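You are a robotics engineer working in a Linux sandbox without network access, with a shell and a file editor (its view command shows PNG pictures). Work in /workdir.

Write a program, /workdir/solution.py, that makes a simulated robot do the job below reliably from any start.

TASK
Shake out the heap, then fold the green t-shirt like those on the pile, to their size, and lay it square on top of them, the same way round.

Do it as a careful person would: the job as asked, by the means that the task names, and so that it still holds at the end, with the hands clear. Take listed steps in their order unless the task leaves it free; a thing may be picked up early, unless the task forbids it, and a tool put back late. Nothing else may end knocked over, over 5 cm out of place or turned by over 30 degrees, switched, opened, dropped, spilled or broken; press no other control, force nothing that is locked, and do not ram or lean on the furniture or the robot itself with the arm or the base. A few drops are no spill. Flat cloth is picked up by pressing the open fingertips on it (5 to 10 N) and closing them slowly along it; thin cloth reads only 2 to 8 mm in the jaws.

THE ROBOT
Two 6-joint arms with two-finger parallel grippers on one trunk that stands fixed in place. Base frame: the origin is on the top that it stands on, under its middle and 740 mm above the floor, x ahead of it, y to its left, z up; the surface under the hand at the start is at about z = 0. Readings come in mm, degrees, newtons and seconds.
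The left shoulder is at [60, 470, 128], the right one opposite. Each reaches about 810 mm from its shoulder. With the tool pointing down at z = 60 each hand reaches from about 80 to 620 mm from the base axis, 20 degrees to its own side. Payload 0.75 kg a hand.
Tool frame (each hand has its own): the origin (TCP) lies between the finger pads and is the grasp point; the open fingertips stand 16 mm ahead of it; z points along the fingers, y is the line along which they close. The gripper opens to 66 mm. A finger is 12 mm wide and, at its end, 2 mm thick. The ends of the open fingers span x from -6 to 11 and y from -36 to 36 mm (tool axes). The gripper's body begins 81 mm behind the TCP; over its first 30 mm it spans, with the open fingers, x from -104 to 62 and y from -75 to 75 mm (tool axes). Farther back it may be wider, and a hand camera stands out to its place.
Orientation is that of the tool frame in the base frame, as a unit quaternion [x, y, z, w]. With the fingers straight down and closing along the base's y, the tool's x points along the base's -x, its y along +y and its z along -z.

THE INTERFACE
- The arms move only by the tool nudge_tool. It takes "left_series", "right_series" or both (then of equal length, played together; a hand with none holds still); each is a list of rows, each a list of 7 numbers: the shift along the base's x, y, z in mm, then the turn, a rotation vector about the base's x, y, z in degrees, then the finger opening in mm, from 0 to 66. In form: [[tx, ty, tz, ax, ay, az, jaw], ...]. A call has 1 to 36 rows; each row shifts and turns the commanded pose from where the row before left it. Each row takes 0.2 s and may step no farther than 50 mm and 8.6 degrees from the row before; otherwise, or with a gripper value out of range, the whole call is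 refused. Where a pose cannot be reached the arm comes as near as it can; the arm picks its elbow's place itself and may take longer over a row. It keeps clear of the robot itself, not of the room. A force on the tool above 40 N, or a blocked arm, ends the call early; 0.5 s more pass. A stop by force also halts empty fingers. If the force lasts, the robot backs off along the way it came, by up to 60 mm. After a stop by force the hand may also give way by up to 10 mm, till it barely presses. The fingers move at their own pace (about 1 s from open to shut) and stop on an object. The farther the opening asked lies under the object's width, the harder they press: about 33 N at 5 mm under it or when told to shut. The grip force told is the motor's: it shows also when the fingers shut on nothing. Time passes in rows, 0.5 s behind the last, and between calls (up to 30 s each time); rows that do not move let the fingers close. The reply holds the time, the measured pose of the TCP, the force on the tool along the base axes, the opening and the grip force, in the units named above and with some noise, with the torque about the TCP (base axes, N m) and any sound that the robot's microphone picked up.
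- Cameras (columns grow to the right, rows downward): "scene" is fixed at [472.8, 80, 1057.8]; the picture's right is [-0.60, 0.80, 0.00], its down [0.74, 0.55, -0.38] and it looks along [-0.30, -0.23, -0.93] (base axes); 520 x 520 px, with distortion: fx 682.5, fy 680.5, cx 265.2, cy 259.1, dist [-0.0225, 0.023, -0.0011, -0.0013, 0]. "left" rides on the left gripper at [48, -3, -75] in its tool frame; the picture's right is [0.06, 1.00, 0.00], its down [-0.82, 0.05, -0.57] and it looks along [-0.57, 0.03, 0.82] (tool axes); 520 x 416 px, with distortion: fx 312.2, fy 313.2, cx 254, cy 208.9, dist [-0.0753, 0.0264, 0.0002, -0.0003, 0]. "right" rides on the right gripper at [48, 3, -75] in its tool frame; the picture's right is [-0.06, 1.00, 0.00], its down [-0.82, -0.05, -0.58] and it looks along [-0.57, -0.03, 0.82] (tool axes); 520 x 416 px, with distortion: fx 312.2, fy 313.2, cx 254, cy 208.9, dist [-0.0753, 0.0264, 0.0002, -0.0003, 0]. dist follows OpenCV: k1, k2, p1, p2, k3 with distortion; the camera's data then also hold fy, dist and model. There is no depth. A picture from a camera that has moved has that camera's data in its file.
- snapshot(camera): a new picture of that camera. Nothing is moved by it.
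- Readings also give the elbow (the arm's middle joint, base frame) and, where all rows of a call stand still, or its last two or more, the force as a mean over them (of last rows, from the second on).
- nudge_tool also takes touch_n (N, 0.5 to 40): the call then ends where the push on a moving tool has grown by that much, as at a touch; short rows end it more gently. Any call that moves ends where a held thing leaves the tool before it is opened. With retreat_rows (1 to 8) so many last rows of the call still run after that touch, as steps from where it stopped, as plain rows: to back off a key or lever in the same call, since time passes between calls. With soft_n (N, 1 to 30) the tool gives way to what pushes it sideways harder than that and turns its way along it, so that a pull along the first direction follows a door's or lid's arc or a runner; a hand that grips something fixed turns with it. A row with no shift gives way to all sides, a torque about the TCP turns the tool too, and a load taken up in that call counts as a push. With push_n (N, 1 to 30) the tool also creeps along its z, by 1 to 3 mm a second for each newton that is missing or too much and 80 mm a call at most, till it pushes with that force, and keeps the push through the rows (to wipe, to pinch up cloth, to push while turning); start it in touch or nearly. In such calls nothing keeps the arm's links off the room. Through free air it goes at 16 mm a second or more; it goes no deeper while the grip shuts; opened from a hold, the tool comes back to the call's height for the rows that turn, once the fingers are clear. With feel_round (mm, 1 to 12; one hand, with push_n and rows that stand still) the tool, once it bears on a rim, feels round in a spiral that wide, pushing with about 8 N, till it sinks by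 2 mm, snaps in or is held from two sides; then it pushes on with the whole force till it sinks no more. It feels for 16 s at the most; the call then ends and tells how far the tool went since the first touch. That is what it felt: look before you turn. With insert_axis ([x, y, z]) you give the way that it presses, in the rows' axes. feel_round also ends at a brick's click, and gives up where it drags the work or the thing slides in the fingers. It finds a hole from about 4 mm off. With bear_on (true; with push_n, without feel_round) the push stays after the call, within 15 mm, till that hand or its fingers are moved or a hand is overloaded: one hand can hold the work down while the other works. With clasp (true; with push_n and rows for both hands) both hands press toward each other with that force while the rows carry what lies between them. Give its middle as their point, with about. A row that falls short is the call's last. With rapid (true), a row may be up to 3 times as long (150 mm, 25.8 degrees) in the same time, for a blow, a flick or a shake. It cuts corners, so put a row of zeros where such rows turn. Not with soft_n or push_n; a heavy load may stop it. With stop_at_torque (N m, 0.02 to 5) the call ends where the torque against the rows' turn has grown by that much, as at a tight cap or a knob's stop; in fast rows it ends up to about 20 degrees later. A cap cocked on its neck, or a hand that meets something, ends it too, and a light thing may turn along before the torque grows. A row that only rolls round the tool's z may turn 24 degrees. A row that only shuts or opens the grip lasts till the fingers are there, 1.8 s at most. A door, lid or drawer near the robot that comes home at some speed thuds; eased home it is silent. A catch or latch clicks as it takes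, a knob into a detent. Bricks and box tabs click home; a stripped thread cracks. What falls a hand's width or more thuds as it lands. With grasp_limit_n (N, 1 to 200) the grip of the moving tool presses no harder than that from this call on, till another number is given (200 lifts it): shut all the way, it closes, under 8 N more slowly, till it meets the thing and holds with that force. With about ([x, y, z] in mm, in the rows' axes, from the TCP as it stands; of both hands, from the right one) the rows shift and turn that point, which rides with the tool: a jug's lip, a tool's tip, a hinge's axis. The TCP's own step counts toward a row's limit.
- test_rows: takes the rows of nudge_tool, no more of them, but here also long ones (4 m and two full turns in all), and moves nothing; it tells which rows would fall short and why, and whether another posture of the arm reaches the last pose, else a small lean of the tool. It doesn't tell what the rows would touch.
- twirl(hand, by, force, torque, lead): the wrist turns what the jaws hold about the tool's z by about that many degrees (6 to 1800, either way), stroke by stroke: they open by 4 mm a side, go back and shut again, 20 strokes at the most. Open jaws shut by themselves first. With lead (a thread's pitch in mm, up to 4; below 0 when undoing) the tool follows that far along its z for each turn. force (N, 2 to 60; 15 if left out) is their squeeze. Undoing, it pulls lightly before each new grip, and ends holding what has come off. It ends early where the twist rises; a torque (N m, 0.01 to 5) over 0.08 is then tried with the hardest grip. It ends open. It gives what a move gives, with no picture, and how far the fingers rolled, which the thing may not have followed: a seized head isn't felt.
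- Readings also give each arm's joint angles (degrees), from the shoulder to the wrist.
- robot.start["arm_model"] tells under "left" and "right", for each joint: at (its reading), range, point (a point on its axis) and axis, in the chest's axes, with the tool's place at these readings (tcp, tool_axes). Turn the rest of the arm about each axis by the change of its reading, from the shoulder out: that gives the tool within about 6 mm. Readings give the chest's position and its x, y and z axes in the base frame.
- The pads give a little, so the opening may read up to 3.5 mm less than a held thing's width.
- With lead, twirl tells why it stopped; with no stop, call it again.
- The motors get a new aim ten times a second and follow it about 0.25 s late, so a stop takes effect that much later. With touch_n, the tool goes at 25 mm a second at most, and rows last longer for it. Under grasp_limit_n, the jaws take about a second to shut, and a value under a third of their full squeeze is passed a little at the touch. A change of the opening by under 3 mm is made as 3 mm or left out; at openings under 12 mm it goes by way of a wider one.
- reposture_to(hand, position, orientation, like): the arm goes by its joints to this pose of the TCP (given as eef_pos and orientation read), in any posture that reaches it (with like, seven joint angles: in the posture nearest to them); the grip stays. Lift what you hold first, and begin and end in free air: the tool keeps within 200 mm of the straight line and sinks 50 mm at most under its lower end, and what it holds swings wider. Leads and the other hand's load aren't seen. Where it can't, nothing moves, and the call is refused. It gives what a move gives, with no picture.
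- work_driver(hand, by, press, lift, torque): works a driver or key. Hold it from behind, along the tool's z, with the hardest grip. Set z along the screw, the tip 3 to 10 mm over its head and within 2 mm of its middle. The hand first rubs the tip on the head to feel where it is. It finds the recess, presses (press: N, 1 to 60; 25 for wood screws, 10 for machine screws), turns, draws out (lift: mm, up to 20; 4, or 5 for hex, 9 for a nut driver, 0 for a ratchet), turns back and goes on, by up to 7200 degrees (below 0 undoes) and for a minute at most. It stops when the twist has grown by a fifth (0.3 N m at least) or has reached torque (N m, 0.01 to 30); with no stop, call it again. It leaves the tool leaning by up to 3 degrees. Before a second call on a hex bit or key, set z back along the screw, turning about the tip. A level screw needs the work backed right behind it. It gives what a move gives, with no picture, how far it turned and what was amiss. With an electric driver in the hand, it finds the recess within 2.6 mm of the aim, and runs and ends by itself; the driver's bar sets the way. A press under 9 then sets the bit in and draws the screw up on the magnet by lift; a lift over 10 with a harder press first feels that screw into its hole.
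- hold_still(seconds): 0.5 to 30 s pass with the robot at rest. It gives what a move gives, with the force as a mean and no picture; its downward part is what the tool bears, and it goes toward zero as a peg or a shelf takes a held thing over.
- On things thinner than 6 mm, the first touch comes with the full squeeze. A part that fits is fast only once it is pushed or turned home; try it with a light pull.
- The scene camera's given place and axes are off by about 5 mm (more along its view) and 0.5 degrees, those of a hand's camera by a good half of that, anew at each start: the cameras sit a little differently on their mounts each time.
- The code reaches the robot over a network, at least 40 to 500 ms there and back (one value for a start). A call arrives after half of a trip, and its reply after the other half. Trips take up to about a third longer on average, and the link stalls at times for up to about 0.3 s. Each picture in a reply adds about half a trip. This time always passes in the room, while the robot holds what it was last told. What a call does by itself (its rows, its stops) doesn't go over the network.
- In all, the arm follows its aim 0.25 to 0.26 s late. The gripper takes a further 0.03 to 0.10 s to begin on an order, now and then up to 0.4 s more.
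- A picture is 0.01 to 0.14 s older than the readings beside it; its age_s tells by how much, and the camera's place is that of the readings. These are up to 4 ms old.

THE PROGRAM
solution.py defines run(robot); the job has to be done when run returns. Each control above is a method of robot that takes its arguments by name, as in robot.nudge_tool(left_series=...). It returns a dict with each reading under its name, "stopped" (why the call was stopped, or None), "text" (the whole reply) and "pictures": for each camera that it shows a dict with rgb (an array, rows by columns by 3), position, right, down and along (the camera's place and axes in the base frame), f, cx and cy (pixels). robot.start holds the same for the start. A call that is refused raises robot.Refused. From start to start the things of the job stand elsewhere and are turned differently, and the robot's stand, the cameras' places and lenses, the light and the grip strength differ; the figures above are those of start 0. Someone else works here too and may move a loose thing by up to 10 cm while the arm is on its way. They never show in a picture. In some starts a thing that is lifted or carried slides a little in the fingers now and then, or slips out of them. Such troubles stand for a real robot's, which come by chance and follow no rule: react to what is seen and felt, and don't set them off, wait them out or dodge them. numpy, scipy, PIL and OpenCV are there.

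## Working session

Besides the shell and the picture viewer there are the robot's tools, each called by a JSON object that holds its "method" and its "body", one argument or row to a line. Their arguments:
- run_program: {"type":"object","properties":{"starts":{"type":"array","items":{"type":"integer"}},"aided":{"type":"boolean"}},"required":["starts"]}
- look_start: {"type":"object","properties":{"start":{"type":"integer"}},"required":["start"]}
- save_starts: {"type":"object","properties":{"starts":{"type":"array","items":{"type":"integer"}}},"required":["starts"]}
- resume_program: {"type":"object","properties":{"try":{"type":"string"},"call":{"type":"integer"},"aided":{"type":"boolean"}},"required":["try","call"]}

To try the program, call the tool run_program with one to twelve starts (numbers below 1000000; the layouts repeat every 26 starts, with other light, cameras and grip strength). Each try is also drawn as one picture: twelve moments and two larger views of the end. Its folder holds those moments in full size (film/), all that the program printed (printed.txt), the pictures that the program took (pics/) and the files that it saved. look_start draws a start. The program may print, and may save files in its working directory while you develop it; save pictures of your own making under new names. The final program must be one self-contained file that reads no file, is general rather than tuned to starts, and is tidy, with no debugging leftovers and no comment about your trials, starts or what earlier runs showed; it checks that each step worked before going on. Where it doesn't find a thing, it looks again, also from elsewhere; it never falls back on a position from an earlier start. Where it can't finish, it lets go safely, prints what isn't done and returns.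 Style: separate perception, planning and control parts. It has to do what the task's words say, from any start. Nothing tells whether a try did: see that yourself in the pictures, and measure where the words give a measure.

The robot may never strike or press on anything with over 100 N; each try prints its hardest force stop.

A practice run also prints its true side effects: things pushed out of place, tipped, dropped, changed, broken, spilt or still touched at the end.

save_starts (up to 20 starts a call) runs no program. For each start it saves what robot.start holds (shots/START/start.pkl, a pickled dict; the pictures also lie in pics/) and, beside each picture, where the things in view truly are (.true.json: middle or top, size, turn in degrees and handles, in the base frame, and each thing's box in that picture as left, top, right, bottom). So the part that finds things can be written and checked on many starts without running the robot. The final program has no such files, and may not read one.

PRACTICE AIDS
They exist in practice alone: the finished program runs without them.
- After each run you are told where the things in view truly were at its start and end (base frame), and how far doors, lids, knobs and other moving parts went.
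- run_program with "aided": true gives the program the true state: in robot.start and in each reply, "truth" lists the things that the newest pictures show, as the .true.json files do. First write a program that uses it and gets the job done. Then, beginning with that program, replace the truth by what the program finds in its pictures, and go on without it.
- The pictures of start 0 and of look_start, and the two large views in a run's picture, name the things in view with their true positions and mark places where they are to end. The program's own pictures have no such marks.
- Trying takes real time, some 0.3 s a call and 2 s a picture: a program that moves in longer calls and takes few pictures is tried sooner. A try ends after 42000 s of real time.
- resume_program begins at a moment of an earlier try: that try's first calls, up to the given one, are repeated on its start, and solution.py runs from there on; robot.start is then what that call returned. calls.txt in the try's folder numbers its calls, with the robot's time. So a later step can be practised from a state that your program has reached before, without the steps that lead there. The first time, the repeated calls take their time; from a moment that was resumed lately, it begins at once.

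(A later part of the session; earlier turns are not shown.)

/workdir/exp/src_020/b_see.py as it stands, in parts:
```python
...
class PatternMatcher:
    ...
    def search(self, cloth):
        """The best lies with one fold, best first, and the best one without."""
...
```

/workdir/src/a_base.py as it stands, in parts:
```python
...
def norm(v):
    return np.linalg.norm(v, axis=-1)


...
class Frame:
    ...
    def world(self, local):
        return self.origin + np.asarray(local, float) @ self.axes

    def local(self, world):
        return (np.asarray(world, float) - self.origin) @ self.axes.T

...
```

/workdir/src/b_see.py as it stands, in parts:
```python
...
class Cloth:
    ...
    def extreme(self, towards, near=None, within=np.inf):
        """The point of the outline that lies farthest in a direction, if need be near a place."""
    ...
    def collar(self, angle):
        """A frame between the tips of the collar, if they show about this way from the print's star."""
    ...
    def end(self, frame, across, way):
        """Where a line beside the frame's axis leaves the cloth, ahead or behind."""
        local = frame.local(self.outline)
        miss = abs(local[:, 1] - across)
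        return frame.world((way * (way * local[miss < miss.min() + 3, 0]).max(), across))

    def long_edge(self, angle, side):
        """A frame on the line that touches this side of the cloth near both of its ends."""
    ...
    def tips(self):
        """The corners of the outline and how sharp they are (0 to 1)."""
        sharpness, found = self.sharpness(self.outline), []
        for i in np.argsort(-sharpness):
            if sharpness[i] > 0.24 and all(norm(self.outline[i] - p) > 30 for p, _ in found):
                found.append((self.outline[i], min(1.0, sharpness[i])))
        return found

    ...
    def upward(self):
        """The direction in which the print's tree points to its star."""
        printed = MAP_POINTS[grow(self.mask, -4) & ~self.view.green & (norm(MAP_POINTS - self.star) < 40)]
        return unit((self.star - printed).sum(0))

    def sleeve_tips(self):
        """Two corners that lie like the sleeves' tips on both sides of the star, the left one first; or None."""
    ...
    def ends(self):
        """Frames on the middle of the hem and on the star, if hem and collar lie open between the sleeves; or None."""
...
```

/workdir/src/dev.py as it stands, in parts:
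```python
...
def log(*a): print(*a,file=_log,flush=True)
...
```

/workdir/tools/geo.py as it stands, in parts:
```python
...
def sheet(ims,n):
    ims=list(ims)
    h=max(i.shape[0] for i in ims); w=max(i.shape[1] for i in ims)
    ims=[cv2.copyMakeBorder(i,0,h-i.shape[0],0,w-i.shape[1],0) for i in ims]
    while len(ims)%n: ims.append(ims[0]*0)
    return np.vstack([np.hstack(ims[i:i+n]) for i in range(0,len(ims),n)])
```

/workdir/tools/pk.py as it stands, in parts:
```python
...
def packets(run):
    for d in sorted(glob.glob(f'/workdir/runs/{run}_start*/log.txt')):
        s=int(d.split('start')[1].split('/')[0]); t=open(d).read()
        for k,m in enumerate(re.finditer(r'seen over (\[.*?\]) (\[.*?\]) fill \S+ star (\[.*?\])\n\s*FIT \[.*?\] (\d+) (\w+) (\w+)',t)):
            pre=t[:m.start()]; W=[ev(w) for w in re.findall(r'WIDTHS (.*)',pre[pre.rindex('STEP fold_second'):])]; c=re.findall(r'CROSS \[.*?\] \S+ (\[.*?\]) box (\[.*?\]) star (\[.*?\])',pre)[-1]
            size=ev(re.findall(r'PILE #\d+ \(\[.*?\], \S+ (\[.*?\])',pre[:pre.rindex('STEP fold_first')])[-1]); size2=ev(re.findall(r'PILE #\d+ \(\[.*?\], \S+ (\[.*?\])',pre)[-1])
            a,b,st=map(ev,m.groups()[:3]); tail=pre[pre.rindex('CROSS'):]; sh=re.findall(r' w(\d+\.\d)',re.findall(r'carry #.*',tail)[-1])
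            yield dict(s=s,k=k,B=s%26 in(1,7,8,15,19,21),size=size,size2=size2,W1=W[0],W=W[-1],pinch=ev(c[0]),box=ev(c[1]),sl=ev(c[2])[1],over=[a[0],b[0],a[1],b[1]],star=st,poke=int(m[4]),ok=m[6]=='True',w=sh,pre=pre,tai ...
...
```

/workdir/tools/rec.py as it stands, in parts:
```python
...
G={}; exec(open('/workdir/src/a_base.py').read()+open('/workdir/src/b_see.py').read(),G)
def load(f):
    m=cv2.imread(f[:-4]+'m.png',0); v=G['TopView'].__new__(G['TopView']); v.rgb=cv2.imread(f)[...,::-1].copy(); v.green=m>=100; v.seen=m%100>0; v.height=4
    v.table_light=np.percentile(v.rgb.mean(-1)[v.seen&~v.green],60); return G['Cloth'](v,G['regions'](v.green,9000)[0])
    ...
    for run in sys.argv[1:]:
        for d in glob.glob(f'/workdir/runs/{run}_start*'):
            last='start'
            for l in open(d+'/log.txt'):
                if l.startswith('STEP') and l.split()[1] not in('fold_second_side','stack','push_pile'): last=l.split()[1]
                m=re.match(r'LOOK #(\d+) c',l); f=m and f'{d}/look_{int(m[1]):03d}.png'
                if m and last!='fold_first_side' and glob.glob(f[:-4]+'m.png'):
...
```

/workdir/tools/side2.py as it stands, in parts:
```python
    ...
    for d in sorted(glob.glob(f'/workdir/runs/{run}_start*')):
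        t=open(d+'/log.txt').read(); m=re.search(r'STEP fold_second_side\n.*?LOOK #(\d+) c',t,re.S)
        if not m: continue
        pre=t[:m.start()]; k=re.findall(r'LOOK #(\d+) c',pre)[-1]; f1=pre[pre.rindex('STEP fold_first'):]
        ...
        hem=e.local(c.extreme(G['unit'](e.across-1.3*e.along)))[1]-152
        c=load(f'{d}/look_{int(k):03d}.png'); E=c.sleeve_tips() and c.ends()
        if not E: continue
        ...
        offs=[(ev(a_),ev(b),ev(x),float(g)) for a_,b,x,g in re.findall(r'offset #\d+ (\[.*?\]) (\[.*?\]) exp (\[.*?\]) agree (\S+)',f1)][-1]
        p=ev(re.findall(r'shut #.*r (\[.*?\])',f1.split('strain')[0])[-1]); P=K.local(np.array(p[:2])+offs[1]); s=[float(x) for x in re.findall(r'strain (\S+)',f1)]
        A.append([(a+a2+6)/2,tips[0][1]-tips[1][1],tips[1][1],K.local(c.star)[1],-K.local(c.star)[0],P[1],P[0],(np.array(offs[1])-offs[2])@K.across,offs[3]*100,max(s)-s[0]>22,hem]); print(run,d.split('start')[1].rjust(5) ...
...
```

View /workdir/view/b.png

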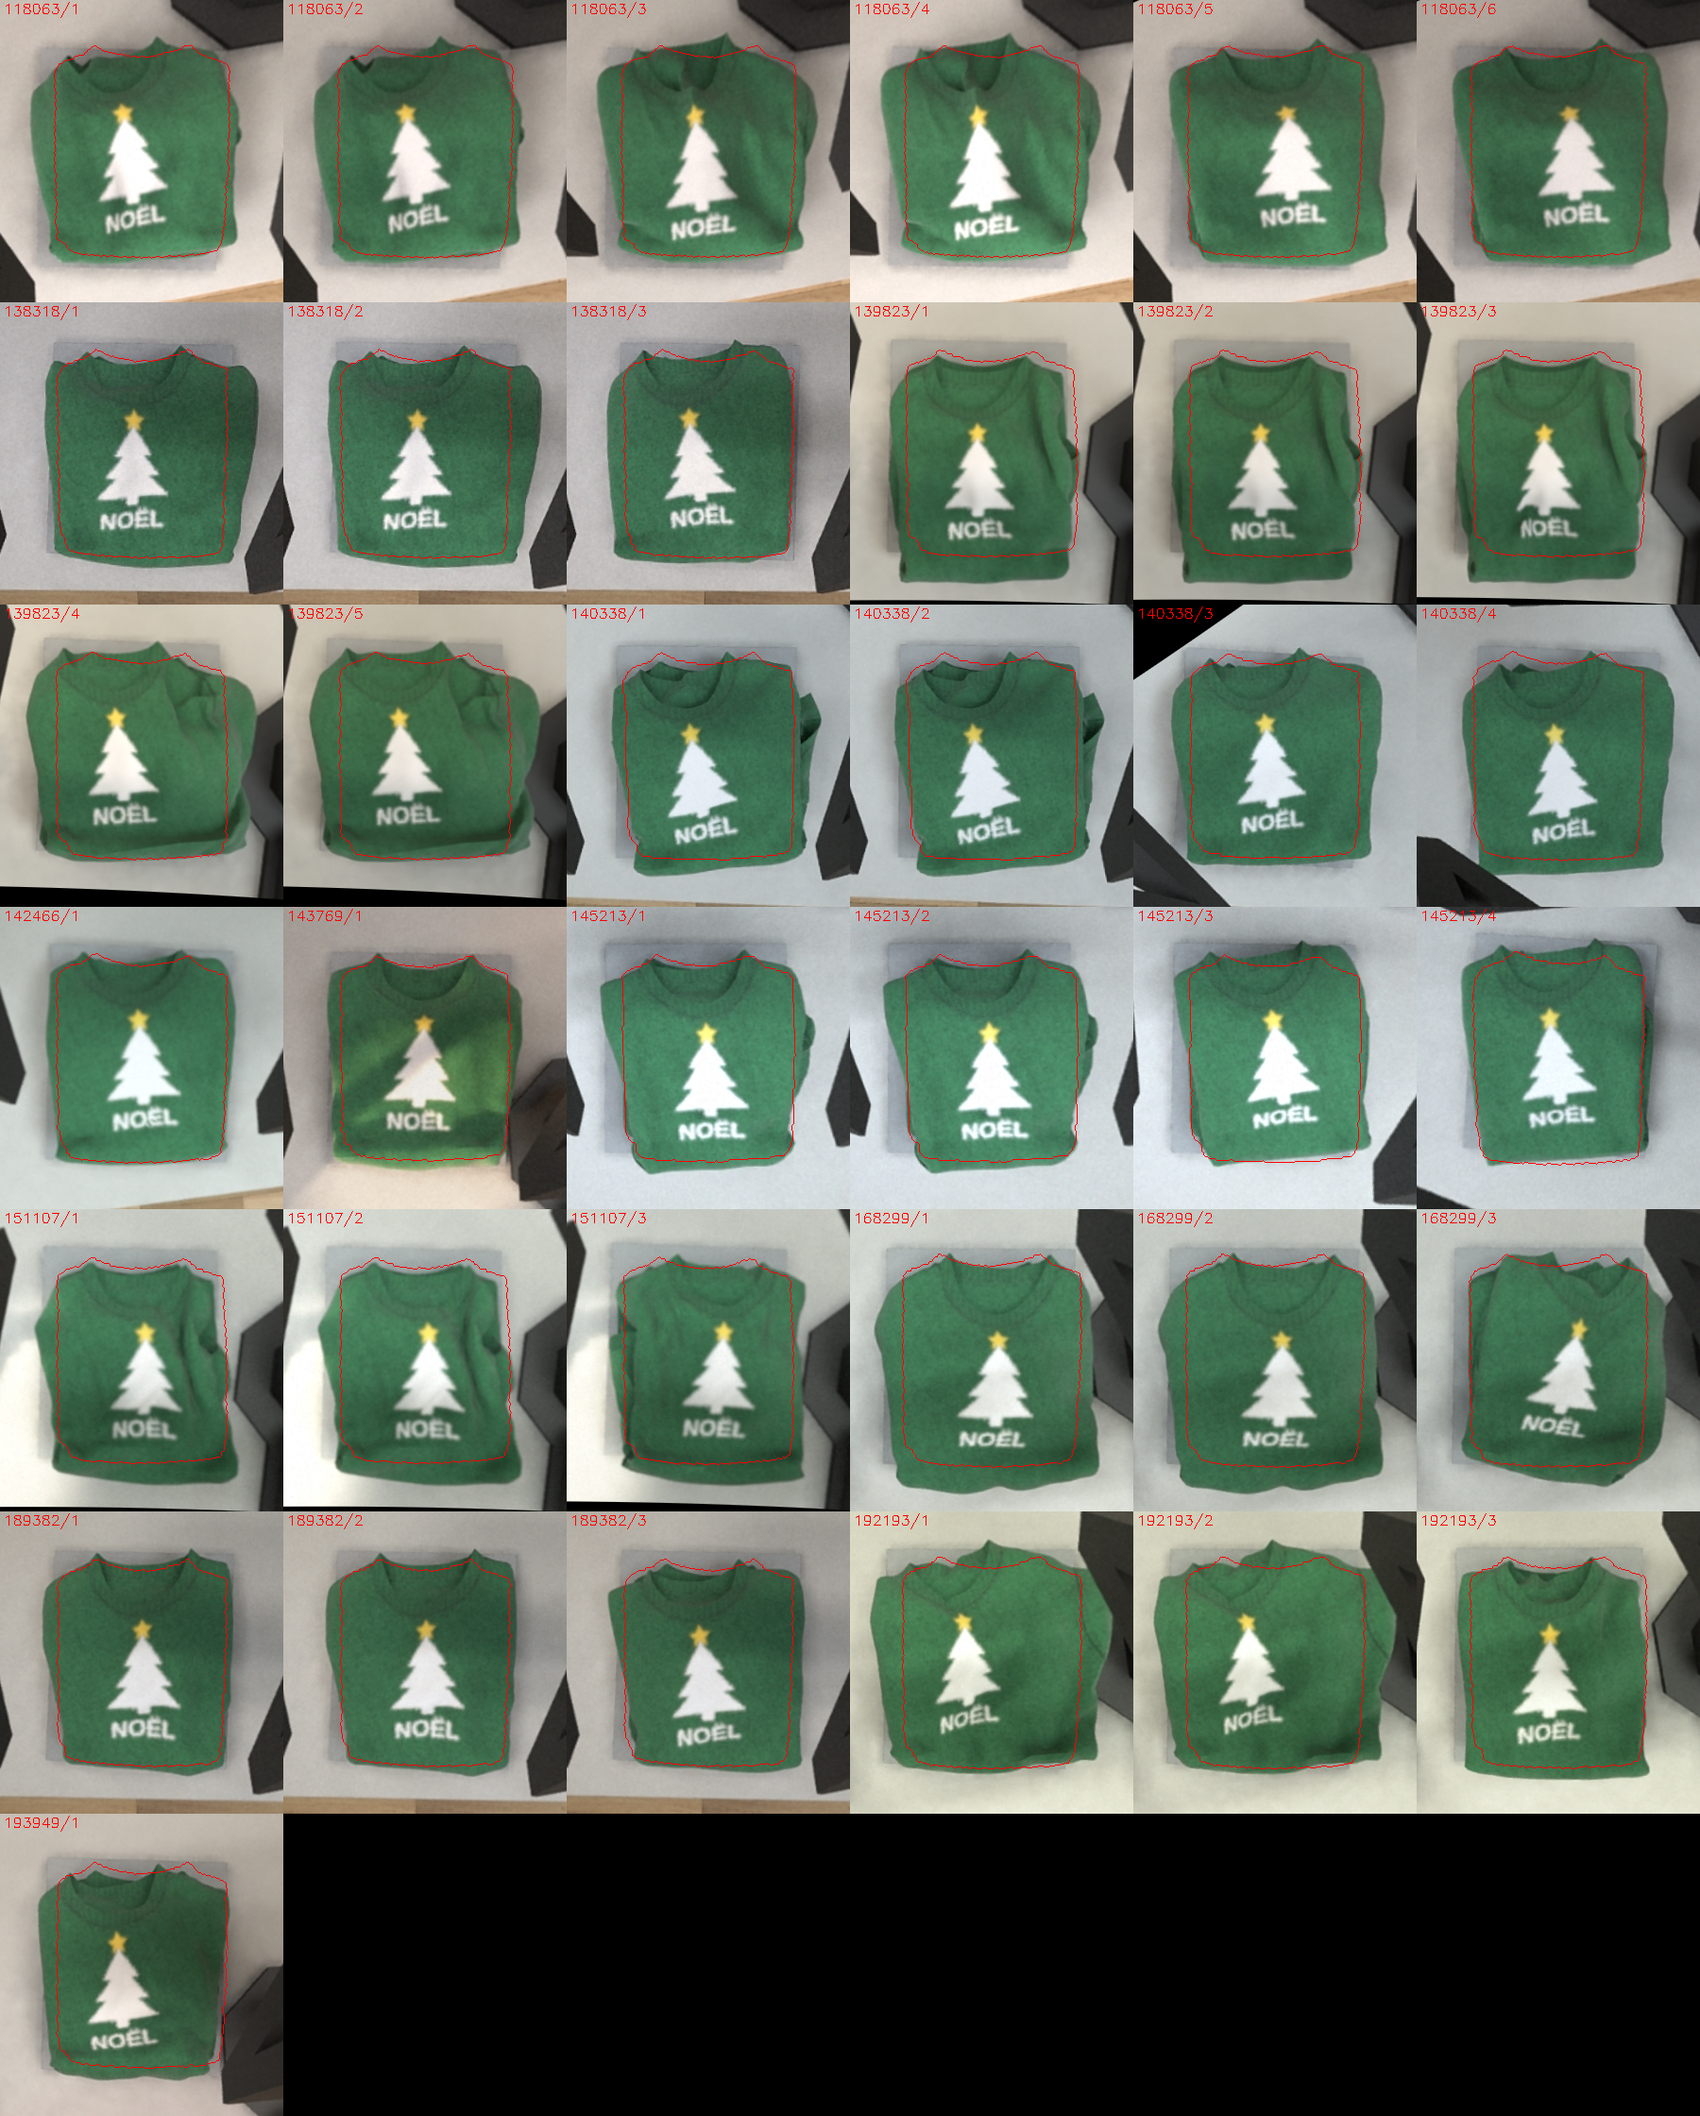

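```bash
cd /workdir/tools; export OMP_NUM_THREADS=1; cat > wid.py <<'E'
"""wid.py runs: first side, second line and resulting widths"""
import sys,glob,re,ast,numpy as np
from rec import G,load
np.set_printoptions(suppress=True,linewidth=200)
A=[]; ev=ast.literal_eval
for run in sys.argv[1:]:
    for d in sorted(glob.glob(f'/workdir/runs/{run}_start*')):
        t=open(d+'/log.txt').read()
        for m in re.finditer(r'STEP fold_second_side\n.*?LOOK #(\d+) c',t,re.S):
            pre=t[:m.start()]; post=re.split('STEP (?:recover|check_pile|push)',t[m.end():])[0]; W=[ev(w) for w in re.findall(r'WIDTHS (.*)',post)]
            if len(W)<2: continue
            k=re.findall(r'LOOK #(\d+) c',pre)[-1]; k2=re.findall(r'LOOK #(\d+) c',post)[0]; f1=pre[pre.rindex('STEP fold_first'):]
            size=ev(re.findall(r'PILE #\d+ \(\[.*?\], \S+ (\[.*?\])',pre)[-1])
            c=load(f'{d}/look_{int(m[1]):03d}.png'); e=c.long_edge(-90,-1); K=c.collar(e.angle); a=e.local(c.star)[1]-10; neck=e.local(K.origin)[1] if K else a
            hem=e.local(c.extreme(G['unit'](e.across-1.3*e.along)))[1]-152
            line=lambda mid,sp: 0.7*(mid+size[1]/2+sp)+0.6*(size[1]/2+sp)+3
            c2=load(f'{d}/look_{int(k2):03d}.png'); e2=c2.long_edge(-90,-1); K2=c2.collar(e2.angle); n2=e2.local(K2.origin)[1] if K2 else e2.local(c2.star)[1]-10
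            c0=load(f'{d}/look_{int(k):03d}.png'); E=c0.ends()
            if not E: continue
            H,C=E; K0=c0.collar(C.angle); tips=[C.local(c0.extreme(C.along,C.world((82,s*54)),38)) for s in(1,-1)]
            s=[float(x) for x in re.findall(r'strain (\S+)',f1)]
            A.append([size[1],pre.count('STEP hang')>1,max(s)-s[0]>24,tips[0][1],tips[1][1],tips[1][0],-C.local(H.origin)[0],hem,a,neck,n2,line(hem,-2),line(neck,-3),*W[1]])
            print(run,d.split('start')[1].rjust(6),np.round(A[-1]).astype(int))
A=np.array(A,float); np.save('/tmp/wid.npy',A)
print('size redo loosen tipL tipR tipX hemback | hem star neck neck2 | lineH lineS | W'); print(A.mean(0).round(1),A.std(0).round(1),np.corrcoef(A.T)[9].round(2),np.corrcoef(A.T)[-1].round(2),sep='\n')
E
python wid.py 035 036
```

```text
035  15557 [183   0   1  39 -62  82 139  85  76  71  87 179 168 174 170 170 172 178]
035    237 [180   0   0  50 -56  72 163  92  94 100 103 182 186 183 183 180 181 183]
035  27437 [178   1   0  38 -66  81 126  93  81  82  81 181 172 182 176 166 164 170]
035  42522 [179   0   0  41 -61  67 148  82  76  82  88 174 173 172 168 166 166 172]
035  53056 [179   0   0  35 -67  53 152  82  69  80  79 174 171 169 165 165 164 165]
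035  54905 [182   0   1  27 -74  66 120 107 100 102 118 194 189 200 190 182 180 198]
035  59808 [182   0   0  45 -54  51 156  89  91  95  95 181 184 184 185 183 181 182]
035  61953 [180   1   0  51 -48  87 180  97 102 110 120 185 193 190 184 180 176 190]
035  70872 [178   0   1  31 -68  66 106  96  83  77  73 184 168 186 170 158 158 156]
035  71290 [181   1   0  41 -66  79 133 103  77  75  89 190 169 188 182 174 174 178]
035  73057 [186   0   0  48 -58  86 140  93  83  87  86 186 181 190 185 179 178 179]
035  91381 [182   1   0  41 -60  72 134  87  83  88  99 180 179 176 176 172 174 174]
036 118063 [186   0   0  41 -60  78 114 103  89  84  96 193 179 194 182 182 184 188]
036 118063 [187   1   0  51 -54  84 188  90  94 102  95 185 192 174 185 179 183 185]
036 118063 [185   1   0  52 -54  81 182  90  82  91  97 184 183 198 194 194 190 190]
036 138318 [182   0   0  35 -67  61 152  96  80  82  86 186 175 192 186 180 173 175]
036 138318 [182   1   0  61 -47  70 198  96  96 108 116 186 193 186 182 182 190 206]
036 138318 [182   1   1  48 -57  83 154  89  76  85  85 181 177 187 183 177 177 183]
036 139823 [183   0   0  43 -66  65 144  90  83  80  82 182 174 184 180 176 172 172]
036 139823 [183   1   0  53 -44  76 247  99  97 111 126 189 196 180 201 205 197 205]
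036 140338 [181   0   0  45 -61  74 151  92  85  83  88 182 175 185 179 171 169 167]
036 140338 [182   1   1  52 -55  80 140  87  82  88  84 180 179 185 177 173 167 167]
036 140338 [182   1   0  51 -49  66 147  79  96 114 119 174 197 178 182 182 190 196]
036 142466 [182   1   0  49 -50  64 175  90  78  91  83 182 181 188 178 172 170 170]
036 143769 [182   0   0  38 -68  74 173  91  87  82  93 182 175 178 176 172 174 180]
036 143769 [181   1   0  57 -49  88 170  73  91 100 111 169 187 168 168 172 178 198]
036 145213 [182   1   0  44 -60  67 163 102  76  80  81 190 174 182 168 156 154 160]
036 145213 [183   1   0  54 -52  77 199  94  78  89  83 185 180 182 174 160 154 162]
036 151107 [181   0   0  44 -63  61 137  95  79  78  81 184 171 191 181 177 175 179]
036 151107 [181   1   0  42 -61  71 187  71  81  94 102 168 182 172 172 172 176 190]
036 168299 [189   1   0  45 -60  68 216  79  96 104 117 178 195 175 189 197 201 209]
036 168299 [191   1   1  52 -53  66 163  82 102 108 107 182 199  88 184 182 184 196]
036 189382 [181   0   0  41 -64  77 159  88  76  76  86 179 170 180 172 168 168 172]
036 189382 [180   1   0  51 -52  84 150  90  83  92  94 180 180 174 170 164 172 184]
036 192193 [188   0   0  43 -64  77 172  89  87  83  94 185 179 196 186 184 192 198]
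036 192193 [189   1   0  61 -36  86 181  95 111 122 125 190 208 173 186 198 202 208]
036 192193 [191   1   0  51 -54  81 183  96  80  89  96 192 185 194 190 182 176 188]
036 193949 [181   1   1  43 -64  70 144  96  86  78  88 185 171 184 174 170 170 180]
size redo loosen tipL tipR tipX hemback | hem star neck neck2 | lineH lineS | W
[182.8   0.6   0.2  45.6 -58.   73.5 160.1  90.7  86.   90.6  95.5 182.7 181.3 180.6 179.8 176.4 176.5 182.4]
[ 3.3  0.5  0.4  7.5  7.7  9.2 28.1  7.8  9.2 12.3 14.   5.8  9.6 17.2  7.9 10.5 11.3 13.6]
[ 0.36  0.47 -0.14  0.62  0.74  0.14  0.54 -0.12  0.87  1.    0.89  0.02  0.98 -0.27  0.5   0.64  0.69  0.74]
[ 0.53  0.3  -0.1   0.44  0.48  0.22  0.5  -0.12  0.75  0.74  0.88  0.08  0.79 -0.14  0.61  0.81  0.92  1.  ]
```

```bash
cd /workdir/tools; export OMP_NUM_THREADS=1; cat > _c.py <<'E'
import sys,glob,re,ast,cv2,numpy as np,itertools
from rec import G,load
np.set_printoptions(suppress=True,linewidth=200)
A=[]; ev=ast.literal_eval; N=[]
for run in ('028','029','030','035','036'):
    for d in sorted(glob.glob(f'/workdir/runs/{run}_start*')):
        t=open(d+'/log.txt').read()
        for m in re.finditer(r'STEP fold_second_side\n.*?LOOK #(\d+) c',t,re.S):
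            pre=t[:m.start()]
            if 'WIDTHS' not in t[m.end():].split('PLAN')[0].split('STEP')[0]: continue
            k=int(re.findall(r'LOOK #(\d+) c',pre)[-1]); f1=pre[pre.rindex('STEP fold_first'):]
            c=load(f'{d}/look_{int(m[1]):03d}.png'); e=c.long_edge(-90,-1); K=c.collar(e.angle); a=e.local(c.star)[1]-10; neck=e.local(K.origin)[1] if K else a
            hem=e.local(c.extreme(G['unit'](e.across-1.3*e.along)))[1]-152
            c0=load(f'{d}/look_{k:03d}.png'); E=c0.ends()
            if not E: continue
            H,C=E; tips=[C.local(c0.extreme(C.along,C.world((82,s*54)),38)) for s in(1,-1)]
            g=cv2.imread(f'{d}/look_{k:03d}g.png'); P=[C.local(G['MAP_POINTS'][(g==col).all(-1)].mean(0)) for col in((0,0,255),(255,0,0))]; P,Q=sorted(P,key=lambda p:-p[0])
            S=[C.local(p) for p in c0.sleeve_tips()]; S.sort(key=lambda p:p[1])
            s=[float(x) for x in re.findall(r'strain (\S+)',f1)]; B=int(d.split('start')[1])%26 in(1,7,8,15,19,21)
            A.append([neck,a,hem,P[1],P[0],tips[0][1],tips[1][1],tips[1][0],-C.local(H.origin)[0],C.local(H.origin)[1],S[0][1],S[0][0],S[1][1],pre.count('STEP hang')>1,max(s)-s[0]>24,B,G['wrap'](G['heading'](c0.upward())-C.angle),H.local(C.world(Q))[1]]); N.append((run,d.split('start')[1],k,m[1]))
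A=np.array(A,float); names='neck star hem Py Px tipL tipR tipX hemback hemlat sRy sRx sLy redo loosen B up Qy'.split()
import pickle; pickle.dump((A,N,names),open('/tmp/a.pkl','wb'))
print(len(A)); print(*names); print(A.mean(0).round(1),A.std(0).round(1),np.corrcoef(A.T)[0].round(2),np.corrcoef(A.T)[2].round(2),sep='\n')
for tgt,y in (('neck',(A[:,0]+A[:,1])/2+A[:,3]),('hem',A[:,2]+A[:,-1])):
  print(tgt,y.mean(),y.std())
  for n in (1,2,3):
    R=[]
    for I in itertools.combinations(range(4,len(names)-1),n):
        X=np.c_[A[:,I]-A[:,I].mean(0),np.ones(len(A))]; w=np.linalg.lstsq(X,y,rcond=None)[0]; R.append(((y-X@w).std().round(2),[names[i] for i in I],w.round(2)))
    for r in sorted(R,key=lambda r:r[0])[:3]: print('  ',*r)
E
python _c.py
```

```text
67
neck star hem Py Px tipL tipR tipX hemback hemlat sRy sRx sLy redo loosen B up Qy
[  89.6   86.8   90.7  -99.1   32.1   43.2  -60.2   73.   149.2   -0.3 -242.7  -29.6  230.6    0.4    0.2    0.4   -3.6  -89.5]
[10.8  8.8  6.6  4.1  8.5  7.5  7.4 10.  28.6 13.1  9.  15.7 13.5  0.5  0.4  0.5  5.4  1.6]
[ 1.    0.86 -0.2  -0.41 -0.27  0.23  0.38  0.02  0.34  0.35  0.21 -0.03  0.03  0.25 -0.03  0.25 -0.02 -0.26]
[-0.2  -0.1   1.    0.11 -0.03 -0.02 -0.03 -0.13 -0.04 -0.16  0.04  0.07  0.08 -0.03  0.06 -0.01 -0.1  -0.07]
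neck -10.911336343311762 8.234533499354646
   7.17 ['tipR'] [  0.55 -10.91]
   7.74 ['tipL'] [  0.37 -10.91]
   7.76 ['hemlat'] [  0.21 -10.91]
   6.74 ['tipR', 'sLy'] [  0.85  -0.25 -10.91]
   6.78 ['tipR', 'B'] [  0.57   4.92 -10.91]
   6.79 ['tipR', 'up'] [  0.74  -0.51 -10.91]
   6.16 ['tipR', 'sLy', 'B'] [  0.93  -0.29   5.77 -10.91]
   6.29 ['Px', 'tipR', 'up'] [ -0.31   0.83  -0.62 -10.91]
   6.37 ['Px', 'tipR', 'sLy'] [ -0.26   0.91  -0.26 -10.91]
hem 1.2041530187501228 6.705745210381652
   6.57 ['hemlat'] [-0.1  1.2]
   6.6 ['tipX'] [-0.12  1.2 ]
   6.63 ['up'] [-0.19  1.2 ]
   6.44 ['tipX', 'sRx'] [-0.18  0.1   1.2 ]
   6.47 ['hemlat', 'up'] [-0.11 -0.21  1.2 ]
   6.48 ['Px', 'tipX'] [ 0.26 -0.31  1.2 ]
   6.3 ['hemlat', 'sLy', 'up'] [-0.13  0.14 -0.4   1.2 ]
   6.36 ['tipX', 'hemlat', 'sRx'] [-0.16 -0.08  0.09  1.2 ]
   6.38 ['tipX', 'sLy', 'up'] [-0.14  0.12 -0.35  1.2 ]
```

```bash
cd /workdir/tools; export OMP_NUM_THREADS=1; cat > _e.py <<'E'
import pickle,cv2,numpy as np
from geo import sheet
from rec import G,load
A,N,names=pickle.load(open('/tmp/a.pkl','rb')); o=np.argsort(-A[:,0]); ims=[]
for i in list(o[:8])+list(o[-4:]):
    r,s,k,m=N[i]; d=f'/workdir/runs/{r}_start{s}'; row=[]
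    for n in (k,int(m)):
        c=load(f'{d}/look_{n:03d}.png'); im=cv2.imread(f'{d}/look_{n:03d}g.png'); F=c.ends()[1] if n==k else G['Frame'](c.star,-90)
        a,b=np.meshgrid(np.arange(120,-240 if n==k else -380,-2.),np.arange(260,-260 if n==k else -140,-2.),indexing='ij'); P=((F.world(np.dstack([a,b]))-G['MAP_CORNER'])/2).astype(np.float32); w=cv2.remap(im,P,None,1)
        row.append(np.pad(w,((0,250-len(w)),(0,0),(0,0))))
    im=np.hstack(row); cv2.putText(im,f'{s} neck {A[i,0]:.0f} tipR {A[i,6]:.0f} Py {A[i,3]:.0f}',(3,230),0,.5,(255,255,255),1); ims.append(im)
cv2.imwrite('/workdir/view/a.png',sheet(ims,4))
E
python _e.py
```

```text
(no output)
```

View /workdir/view/a.png

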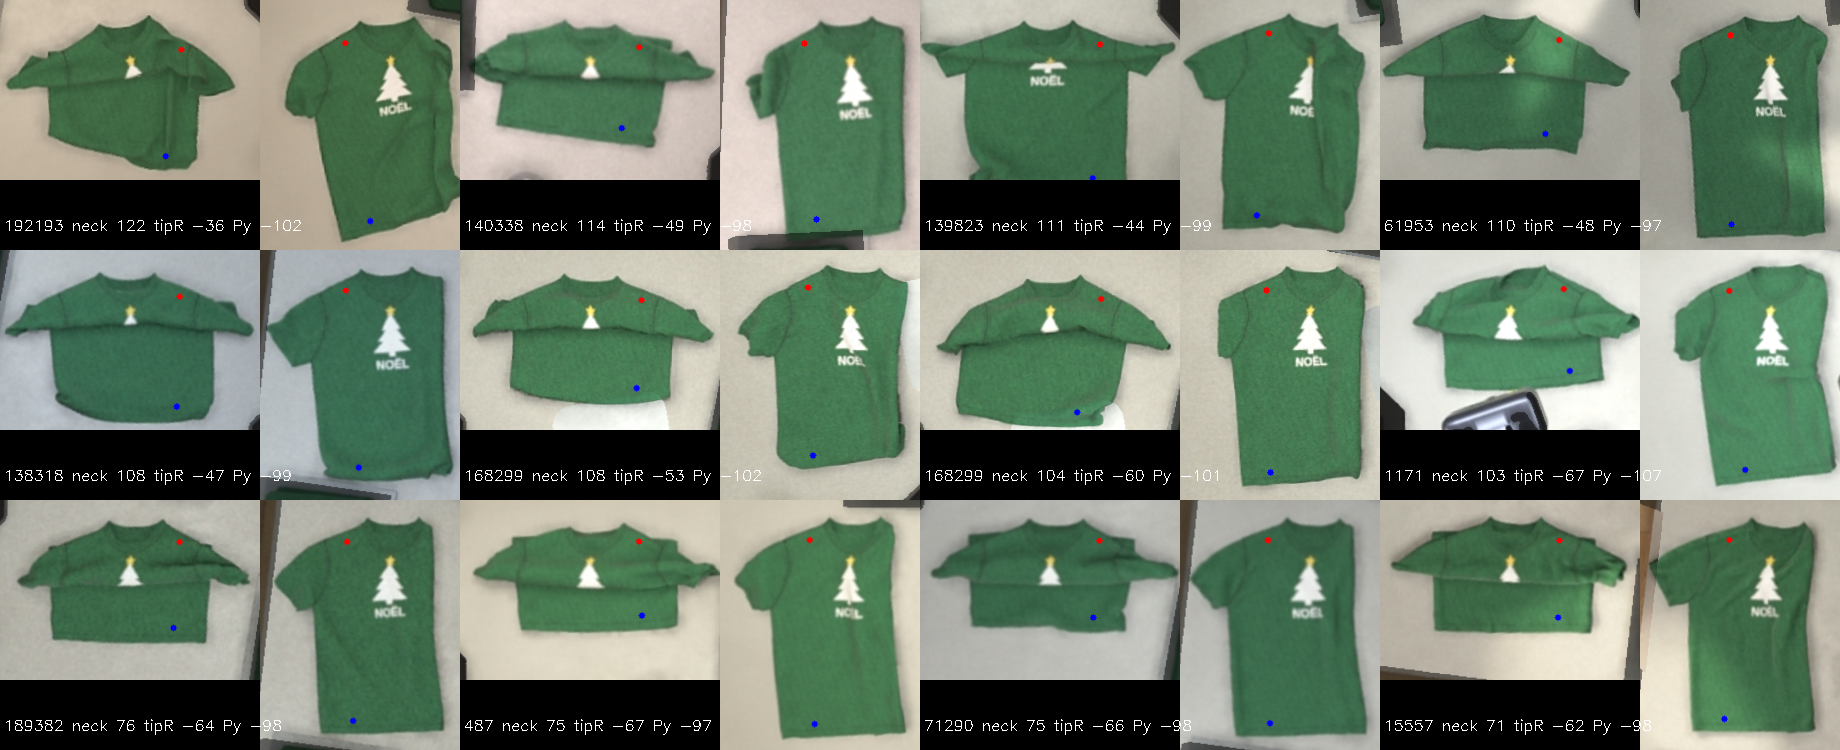

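```bash
cd /workdir/tools; export OMP_NUM_THREADS=1; cat > _e.py <<'E'
import pickle,numpy as np,itertools
np.set_printoptions(suppress=True,linewidth=200)
A,N,names=pickle.load(open('/tmp/a.pkl','rb')); D=dict(zip(names,A.T))
P=np.c_[D['Px'],D['Py']]; T=np.c_[D['tipX'],D['tipR']]; S=np.c_[D['sRx'],D['sRy']]; u=(S-T)/np.linalg.norm(S-T,axis=1)[:,None]; n=np.c_[u[:,1],-u[:,0]]
D['al']=((P-T)*u).sum(1); D['in']=((P-T)*n).sum(1); D['d']=np.linalg.norm(P-T,axis=1); D['dS']=np.linalg.norm(P-S,axis=1); D['r']=np.linalg.norm(P,axis=1); D['dy']=D['Py']-D['tipR']; D['dm']=D['Py']-(D['tipR']+D['tipL'])/2
y=(D.pop('neck')+D.pop('star'))/2; D.pop('hem'); print(y.mean(),y.std(),{k:(round(D[k].mean(),1),round(D[k].std(),1)) for k in('al','in','d','dS','r','dy')})
for k in (1,2,3):
    R=[]
    for I in itertools.combinations(D,k):
        X=np.c_[np.transpose([D[i]-D[i].mean() for i in I]),np.ones(len(A))]; w=np.linalg.lstsq(X,y,rcond=None)[0]; R.append(((y-X@w).std().round(2),I,w.round(2)))
    for r in sorted(R,key=lambda r:r[0])[:5]: print('  ',*r)
W=np.load('/tmp/wid.npy'); c=dict(zip('size redo loosen tipL tipR tipX hemback hem star neck neck2 lineH lineS W0 W1 W2 W3 W4'.split(),W.T))
print('second side from neck',np.c_[c['neck'],c['lineS']-c['neck'],c['neck2'],c['W4']-c['neck2']][np.argsort(c['neck'])][::2].round(0).T)
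E
python _e.py
```

```text
88.19001722375147 9.473989064083096 {'al': (np.float64(53.8), np.float64(7.9)), 'in': (np.float64(16.5), np.float64(4.9)), 'd': (np.float64(56.6), np.float64(7.5)), 'dS': (np.float64(156.9), np.float64(9.4)), 'r': (np.float64(104.5), np.float64(4.2)), 'dy': (np.float64(-38.9), np.float64(6.8))}
   7.68 ('d',) [ 0.74 88.19]
   7.74 ('al',) [ 0.69 88.19]
   7.79 ('dy',) [-0.79 88.19]
   8.15 ('dm',) [-0.74 88.19]
   8.21 ('Py',) [-1.16 88.19]
   6.45 ('Py', 'd') [-1.03  0.68 88.19]
   6.63 ('tipL', 'dm') [-1.03 -1.68 88.19]
   6.64 ('Py', 'al') [-0.99  0.62 88.19]
   6.7 ('Py', 'tipR') [-1.69  0.7  88.19]
   6.7 ('Py', 'dy') [-0.99 -0.7  88.19]
   6.15 ('tipX', 'up', 'd') [-0.35 -0.77  1.14 88.19]
   6.15 ('sLy', 'B', 'dy') [-0.33  5.89 -1.08 88.19]
   6.2 ('Py', 'B', 'd') [-0.93  3.85  0.68 88.19]
   6.2 ('Py', 'up', 'd') [-0.81 -0.4   0.79 88.19]
   6.22 ('Py', 'tipX', 'd') [-0.94 -0.2   0.81 88.19]
second side from neck [[ 71.  76.  78.  80.  80.  82.  82.  83.  85.  88.  89.  91.  92.  95. 100. 102. 108. 110. 114.]
 [ 97.  94.  93.  94.  93.  90.  93.  92.  92.  91.  97.  90.  89.  89.  87.  87.  91.  83.  83.]
 [ 87.  86.  81.  82.  81.  81.  93.  88.  85.  99.  96.  83.  94.  95. 111. 118. 107. 120. 119.]
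 [ 91.  86.  98.  90.  79.  89.  87.  79.  98.  75.  92.  87.  90.  87.  87.  80.  89.  70.  77.]]
```

```bash
cd /workdir/tools; export OMP_NUM_THREADS=1; cat > _e.py <<'E'
import json,glob,numpy as np,re,pickle
from rec import G
from pk import packets
for s in (1,7,8,15,19,21,27,33,34,41,45,209,215,216,223,227,229):
    d=f'/workdir/shots/{s}'
    try: j=json.load(open(glob.glob(d+'/pics/*scene*.true.json')[0]))
    except Exception: continue
    j=j if isinstance(j,list) else j['things']; T=[t for t in j if t['name'].startswith('folded')]
    if not T: continue
    st=pickle.load(open(d+'/start.pkl','rb')); sh=np.add(st['arm_model']['right']['point'][1],st['chest position'])
    top=max(T,key=lambda t:t['centre'][2]); F=G['Frame'](top['centre'][:2],top['yaw']+90); print(s,s%26,top['centre'],F.angle,'shoulder',sh.round(0),F.local(sh[:2]).round(0))
for p in [p for r in('035','036') for p in packets(r)]:
    print(p['s'],p['s']%26,'push' if 'push_pile' in p['pre'] else '-',p['box'],p['over'],p['ok'],end=' | ')
E
python _e.py; ls ../runs/036_start168299/film ../runs/036_start168299/pics | tail -32
```

```text
1 1 [80.0, -240.0, 39.0] -10.0 shoulder [  60. -470.  128.] [  20. -230.]
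7 7 [202.0, -261.0, 39.0] -6.0 shoulder [  60. -470.  128.] [-120. -223.]
15 15 [167.0, -267.0, 39.0] -4.0 shoulder [  60. -470.  128.] [ -92. -210.]
19 19 [133.0, -251.0, 39.0] -1.0 shoulder [  60. -470.  128.] [ -69. -220.]
21 21 [53.0, -236.0, 39.0] 9.0 shoulder [  60. -470.  128.] [ -30. -232.]
27 1 [80.0, -240.0, 39.0] -10.0 shoulder [  60. -470.  128.] [  20. -230.]
33 7 [202.0, -261.0, 39.0] -6.0 shoulder [  60. -470.  128.] [-119. -223.]
41 15 [167.0, -267.0, 39.0] -4.0 shoulder [  60. -470.  128.] [ -93. -210.]
45 19 [133.0, -251.0, 39.0] -1.0 shoulder [  60. -470.  128.] [ -69. -220.]
209 1 [80.0, -240.0, 39.0] -10.0 shoulder [  60. -470.  128.] [  20. -230.]
215 7 [202.0, -261.0, 39.0] -6.0 shoulder [  60. -470.  128.] [-119. -223.]
223 15 [167.0, -267.0, 39.0] -4.0 shoulder [  60. -470.  128.] [ -93. -210.]
227 19 [133.0, -251.0, 39.0] -1.0 shoulder [  60. -470.  128.] [ -69. -220.]
229 21 [53.0, -236.0, 39.0] 9.0 shoulder [  60. -470.  128.] [ -30. -232.]
15557 9 - [427, 180] [5, -6, 26, 3] True | 237 3 push [437, 188] [0, 2, 22, -2] True | 27437 7 - [440, 188] [-7, 11, 8, 6] True | 42522 12 - [431, 174] [5, -7, 10, 15] True | 53056 16 push [428, 175] [2, -4, 22, 0] True | 54905 19 - [431, 203] [-4, 14, 14, 12] True | 59808 8 - [431, 189] [-8, 20, 24, 16] True | 61953 21 - [452, 198] [-2, 19, 10, 15] True | 70872 22 push [422, 191] [-1, 1, 7, 9] True | 71290 24 - [428, 190] [5, 3, 13, 1] True | 73057 23 - [435, 193] [5, 0, 24, -4] True | 91381 17 - [428, 182] [10, -2, 22, 11] True | 118063 23 - [427, 195] [6, 4, 23, 10] True | 118063 23 - [430, 189] [10, 4, 24, 17] False | 118063 23 - [428, 200] [4, 8, 18, 23] False | 138318 24 - [425, 207] [1, 8, 11, 31] False | 138318 24 - [433, 189] [7, 4, 15, -3] True | 139823 21 - [436, 186] [-8, 26, 17, 0] False | 139823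 21 - [434, 211] [9, 0, 30, 29] False | 140338 16 push [436, 186] [-1, 15, 11, 26] False | 140338 16 push [427, 199] [5, 6, 18, 20] True | 142466 12 - [428, 190] [1, 1, 9, 6] True | 143769 15 - [436, 200] [0, 8, 12, 11] True | 145213 3 push [430, 184] [3, 10, 22, 19] False | 145213 3 push [434, 182] [12, 2, 14, 7] True | 151107 21 - [430, 195] [-8, 21, 21, 10] True | 151107 21 - [431, 192] [0, 20, 13, 10] True | 168299 1 - [436, 208] [-2, 27, 27, 17] False | 168299 1 - [424, 199] [0, 18, 7, 17] True | 189382 24 - [427, 181] [9, 7, 14, 5] True | 189382 24 - [421, 187] [-2, 5, 15, 10] True | 192193 1 - [434, 217] [15, 4, 33, 23] False | 192193 1 - [432, 198] [-2, 11, 12, -1] True | 193949 15 - [432, 188] [-5, 10, 18, 0] True | 457_right.json
457_right.png
471_scene.json
471_scene.png
473_left.json
473_left.png
476_left.json
476_left.png
477_right.json
477_right.png
488_right.json
488_right.png
490_right.json
490_right.png
492_left.json
492_left.png
494_left.json
494_left.png
497_scene.json
497_scene.png
498_scene.json
498_scene.png
500_left.json
500_left.png
503_left.json
503_left.png
504_right.json
504_right.png
540_right.json
540_right.png
542_scene.json
542_scene.png
```

```bash
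cd /workdir/tools; export OMP_NUM_THREADS=1; ls ../runs/036_start168299/film; python - <<'E'
import cv2,glob,numpy as np
d='/workdir/runs/036_start168299/'
f=cv2.imread(d+'film.png'); print(f.shape)
a=cv2.imread(d+'pics/540_right.png'); b=cv2.imread(d+'pics/542_scene.png')
h=f.shape[0]; low=f[int(h*0.55):]; low=cv2.resize(low,None,fx=1300/low.shape[1],fy=1300/low.shape[1])
top=np.hstack([cv2.resize(a,(650,520)),np.pad(b,((0,0),(0,130),(0,0)))])
cv2.imwrite('/workdir/view/a.png',np.vstack([top,low[:,:1300]]))
E
```

```text
00_0s.png
01_47s.png
02_100s.png
03_201s.png
04_281s.png
05_401s.png
06_507s.png
07_592s.png
08_691s.png
09_812s.png
10_935s.png
11_996s.png
(1000, 1280, 3)
```

View /workdir/view/a.png

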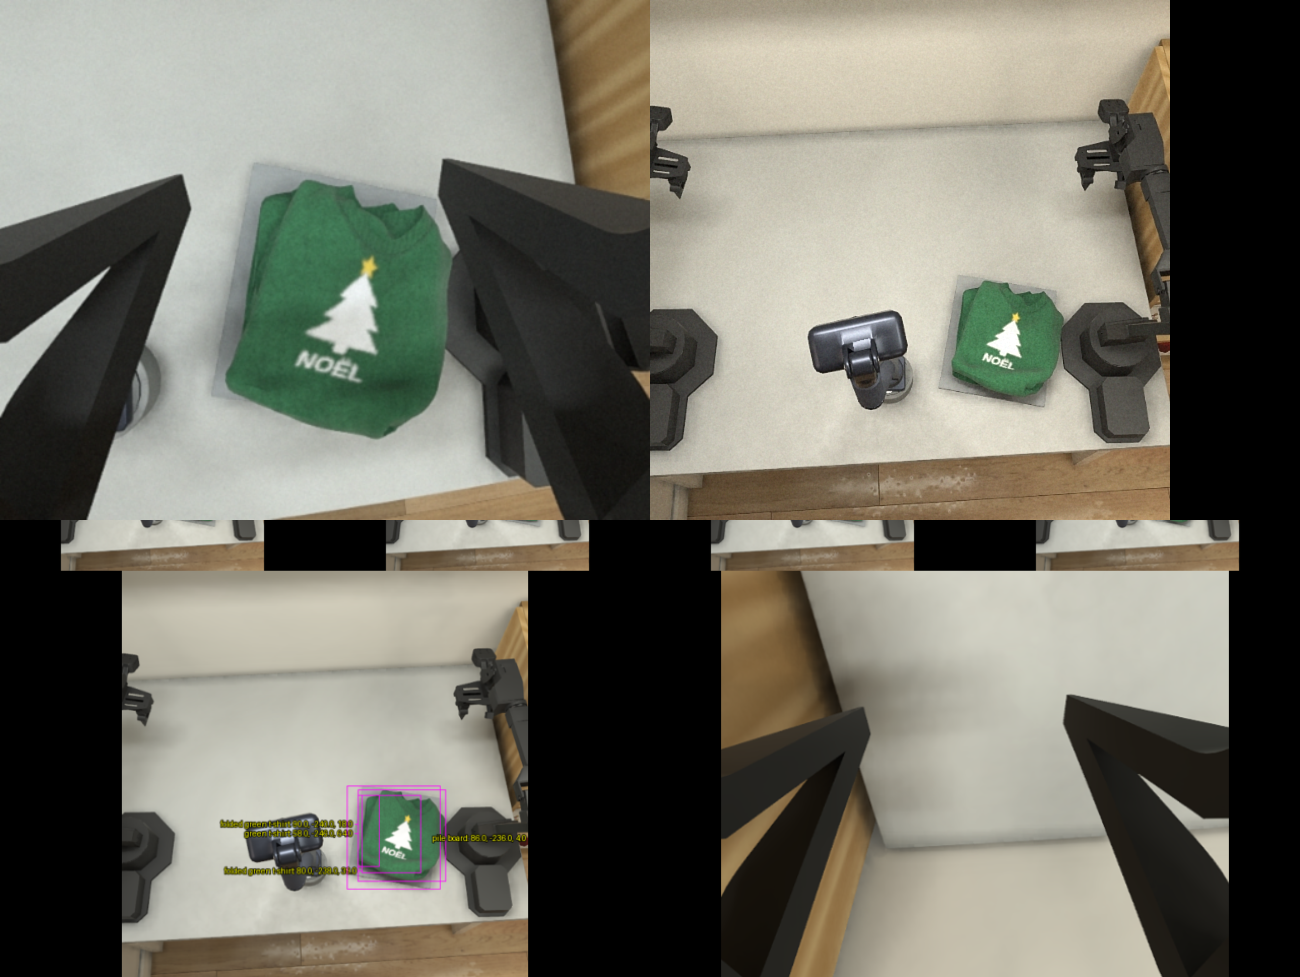

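```bash
cd /workdir/tools; export OMP_NUM_THREADS=1; python - <<'E'
s=open('tri2.py').read()
s=s.replace("def pics(d): return sorted((int(re.search(r'(\\d+)_',f.split('/')[-1])[1]),f) for f in glob.glob(d+'/pics/*.png'))",
"def pics(d): return list(zip([int(l.split()[0]) for l in open(d+'/calls.txt') if 'snapshot' in l],[f for i,f in sorted((int(f.split('/')[-1].split('_')[0]),f) for f in glob.glob(d+'/pics/*.png')) if i]))")
open('tri2.py','w').write(s)
E
for d in ../runs/036_start1[1-4]*; do echo $(grep -c snapshot $d/calls.txt) $(ls $d/pics/*.png | wc -l); done; python tri2.py 035 036
```

```text
157 160
103 106
126 129
129 132
41 44
56 59
78 81
15557/1 A 6>6@67 -6>? 26>25@67 3>? size [226. 185.] [223, 181]
27437/1 B -6>? 11>? 8>7@71 6>? size [224. 186.] [211, 175]
42522/1 A 5>7@55 -6>? 10>10@68 16>? size [225. 189.] [215, 178]
54905/1 B -4>? 14>8@80 14>? 12>? size [222. 184.] [222, 182]
59808/1 B -7>? 21>26@52 24>21@93 17>? size [223. 196.] [220, 182]
61953/1 B -2>? 20>19@67 10>? 15>16@63 size [220. 184.] [217, 181]
71290/1 A 5>4@69 4>? 13>12@70 1>? size [225. 186.] [221, 181]
73057/1 A 6>8@62 0>0@58 24>? -3>? size [227. 191.] [224, 186]
91381/1 A 10>10@65 -1>? 22>18@79 11>? size [223. 185.] [218, 178]
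118063/1 A 6>9@61 4>4@77 23>23@63 10>? size [226. 192.] [226, 187]
118063/3 A 11>7@71 4>4@69 24>23@69 17>? size [226. 193.] [225, 185]
118063/5 A 5>8@61 8>8@60 18>? 24>? size [225. 192.] [225, 187]
138318/1 A 3>4@61 9>? 12>7@82 31>? size [227. 186.] [222, 182]
138318/3 A 9>8@66 4>? 16>18@59 -3>? size [227. 185.] [222, 182]
139823/1 B -8>? 27>29@61 17>17@61 1>? size [223. 187.] [219, 183]
139823/4 B 9>? 1>? 30>31@57 30>? size [223. 187.] [220, 183]
140338/1 A -1>1@58 16>? 13>9@80 24>? size [223. 185.] [220, 182]
142466/1 A 1>2@59 1>? 10>7@74 7>? size [223. 184.] [222, 182]
143769/1 B 1>? 8>? 12>? 12>? size [222. 185.] [218, 181]
151107/1 B -8>? 22>23@63 21>? 11>-0@88 size [220. 181.] [219, 181]
151107/3 B 1>? 21>19@68 14>? 10>24@35 size [219. 181.] [220, 181]
168299/1 B -2>? 27>26@68 27>? 18>27@48 size [218. 181.] [226, 191]
189382/1 A 9>6@73 8>? 14>18@51 5>? size [221. 182.] [220, 180]
189382/3 A -2>1@55 5>? 16>15@68 10>? size [223. 182.] [220, 181]
192193/1 B 15>15@65 5>? 33>? 24>48@23 size [222. 182.] [225, 191]
192193/3 B -2>? 11>11@68 12>? -0>5@56 size [221. 182.] [224, 189]
193949/1 B -3>? 10>9@70 18>19@60 1>? size [218. 187.] [219, 181]
0 15 [ 0.  6.  7. 62.]
1 13 [ 1. 14. 11. 68.]
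2 17 [ 2. 16. 18. 68.]
3 6 [ 3. 13. 20. 52.]
```

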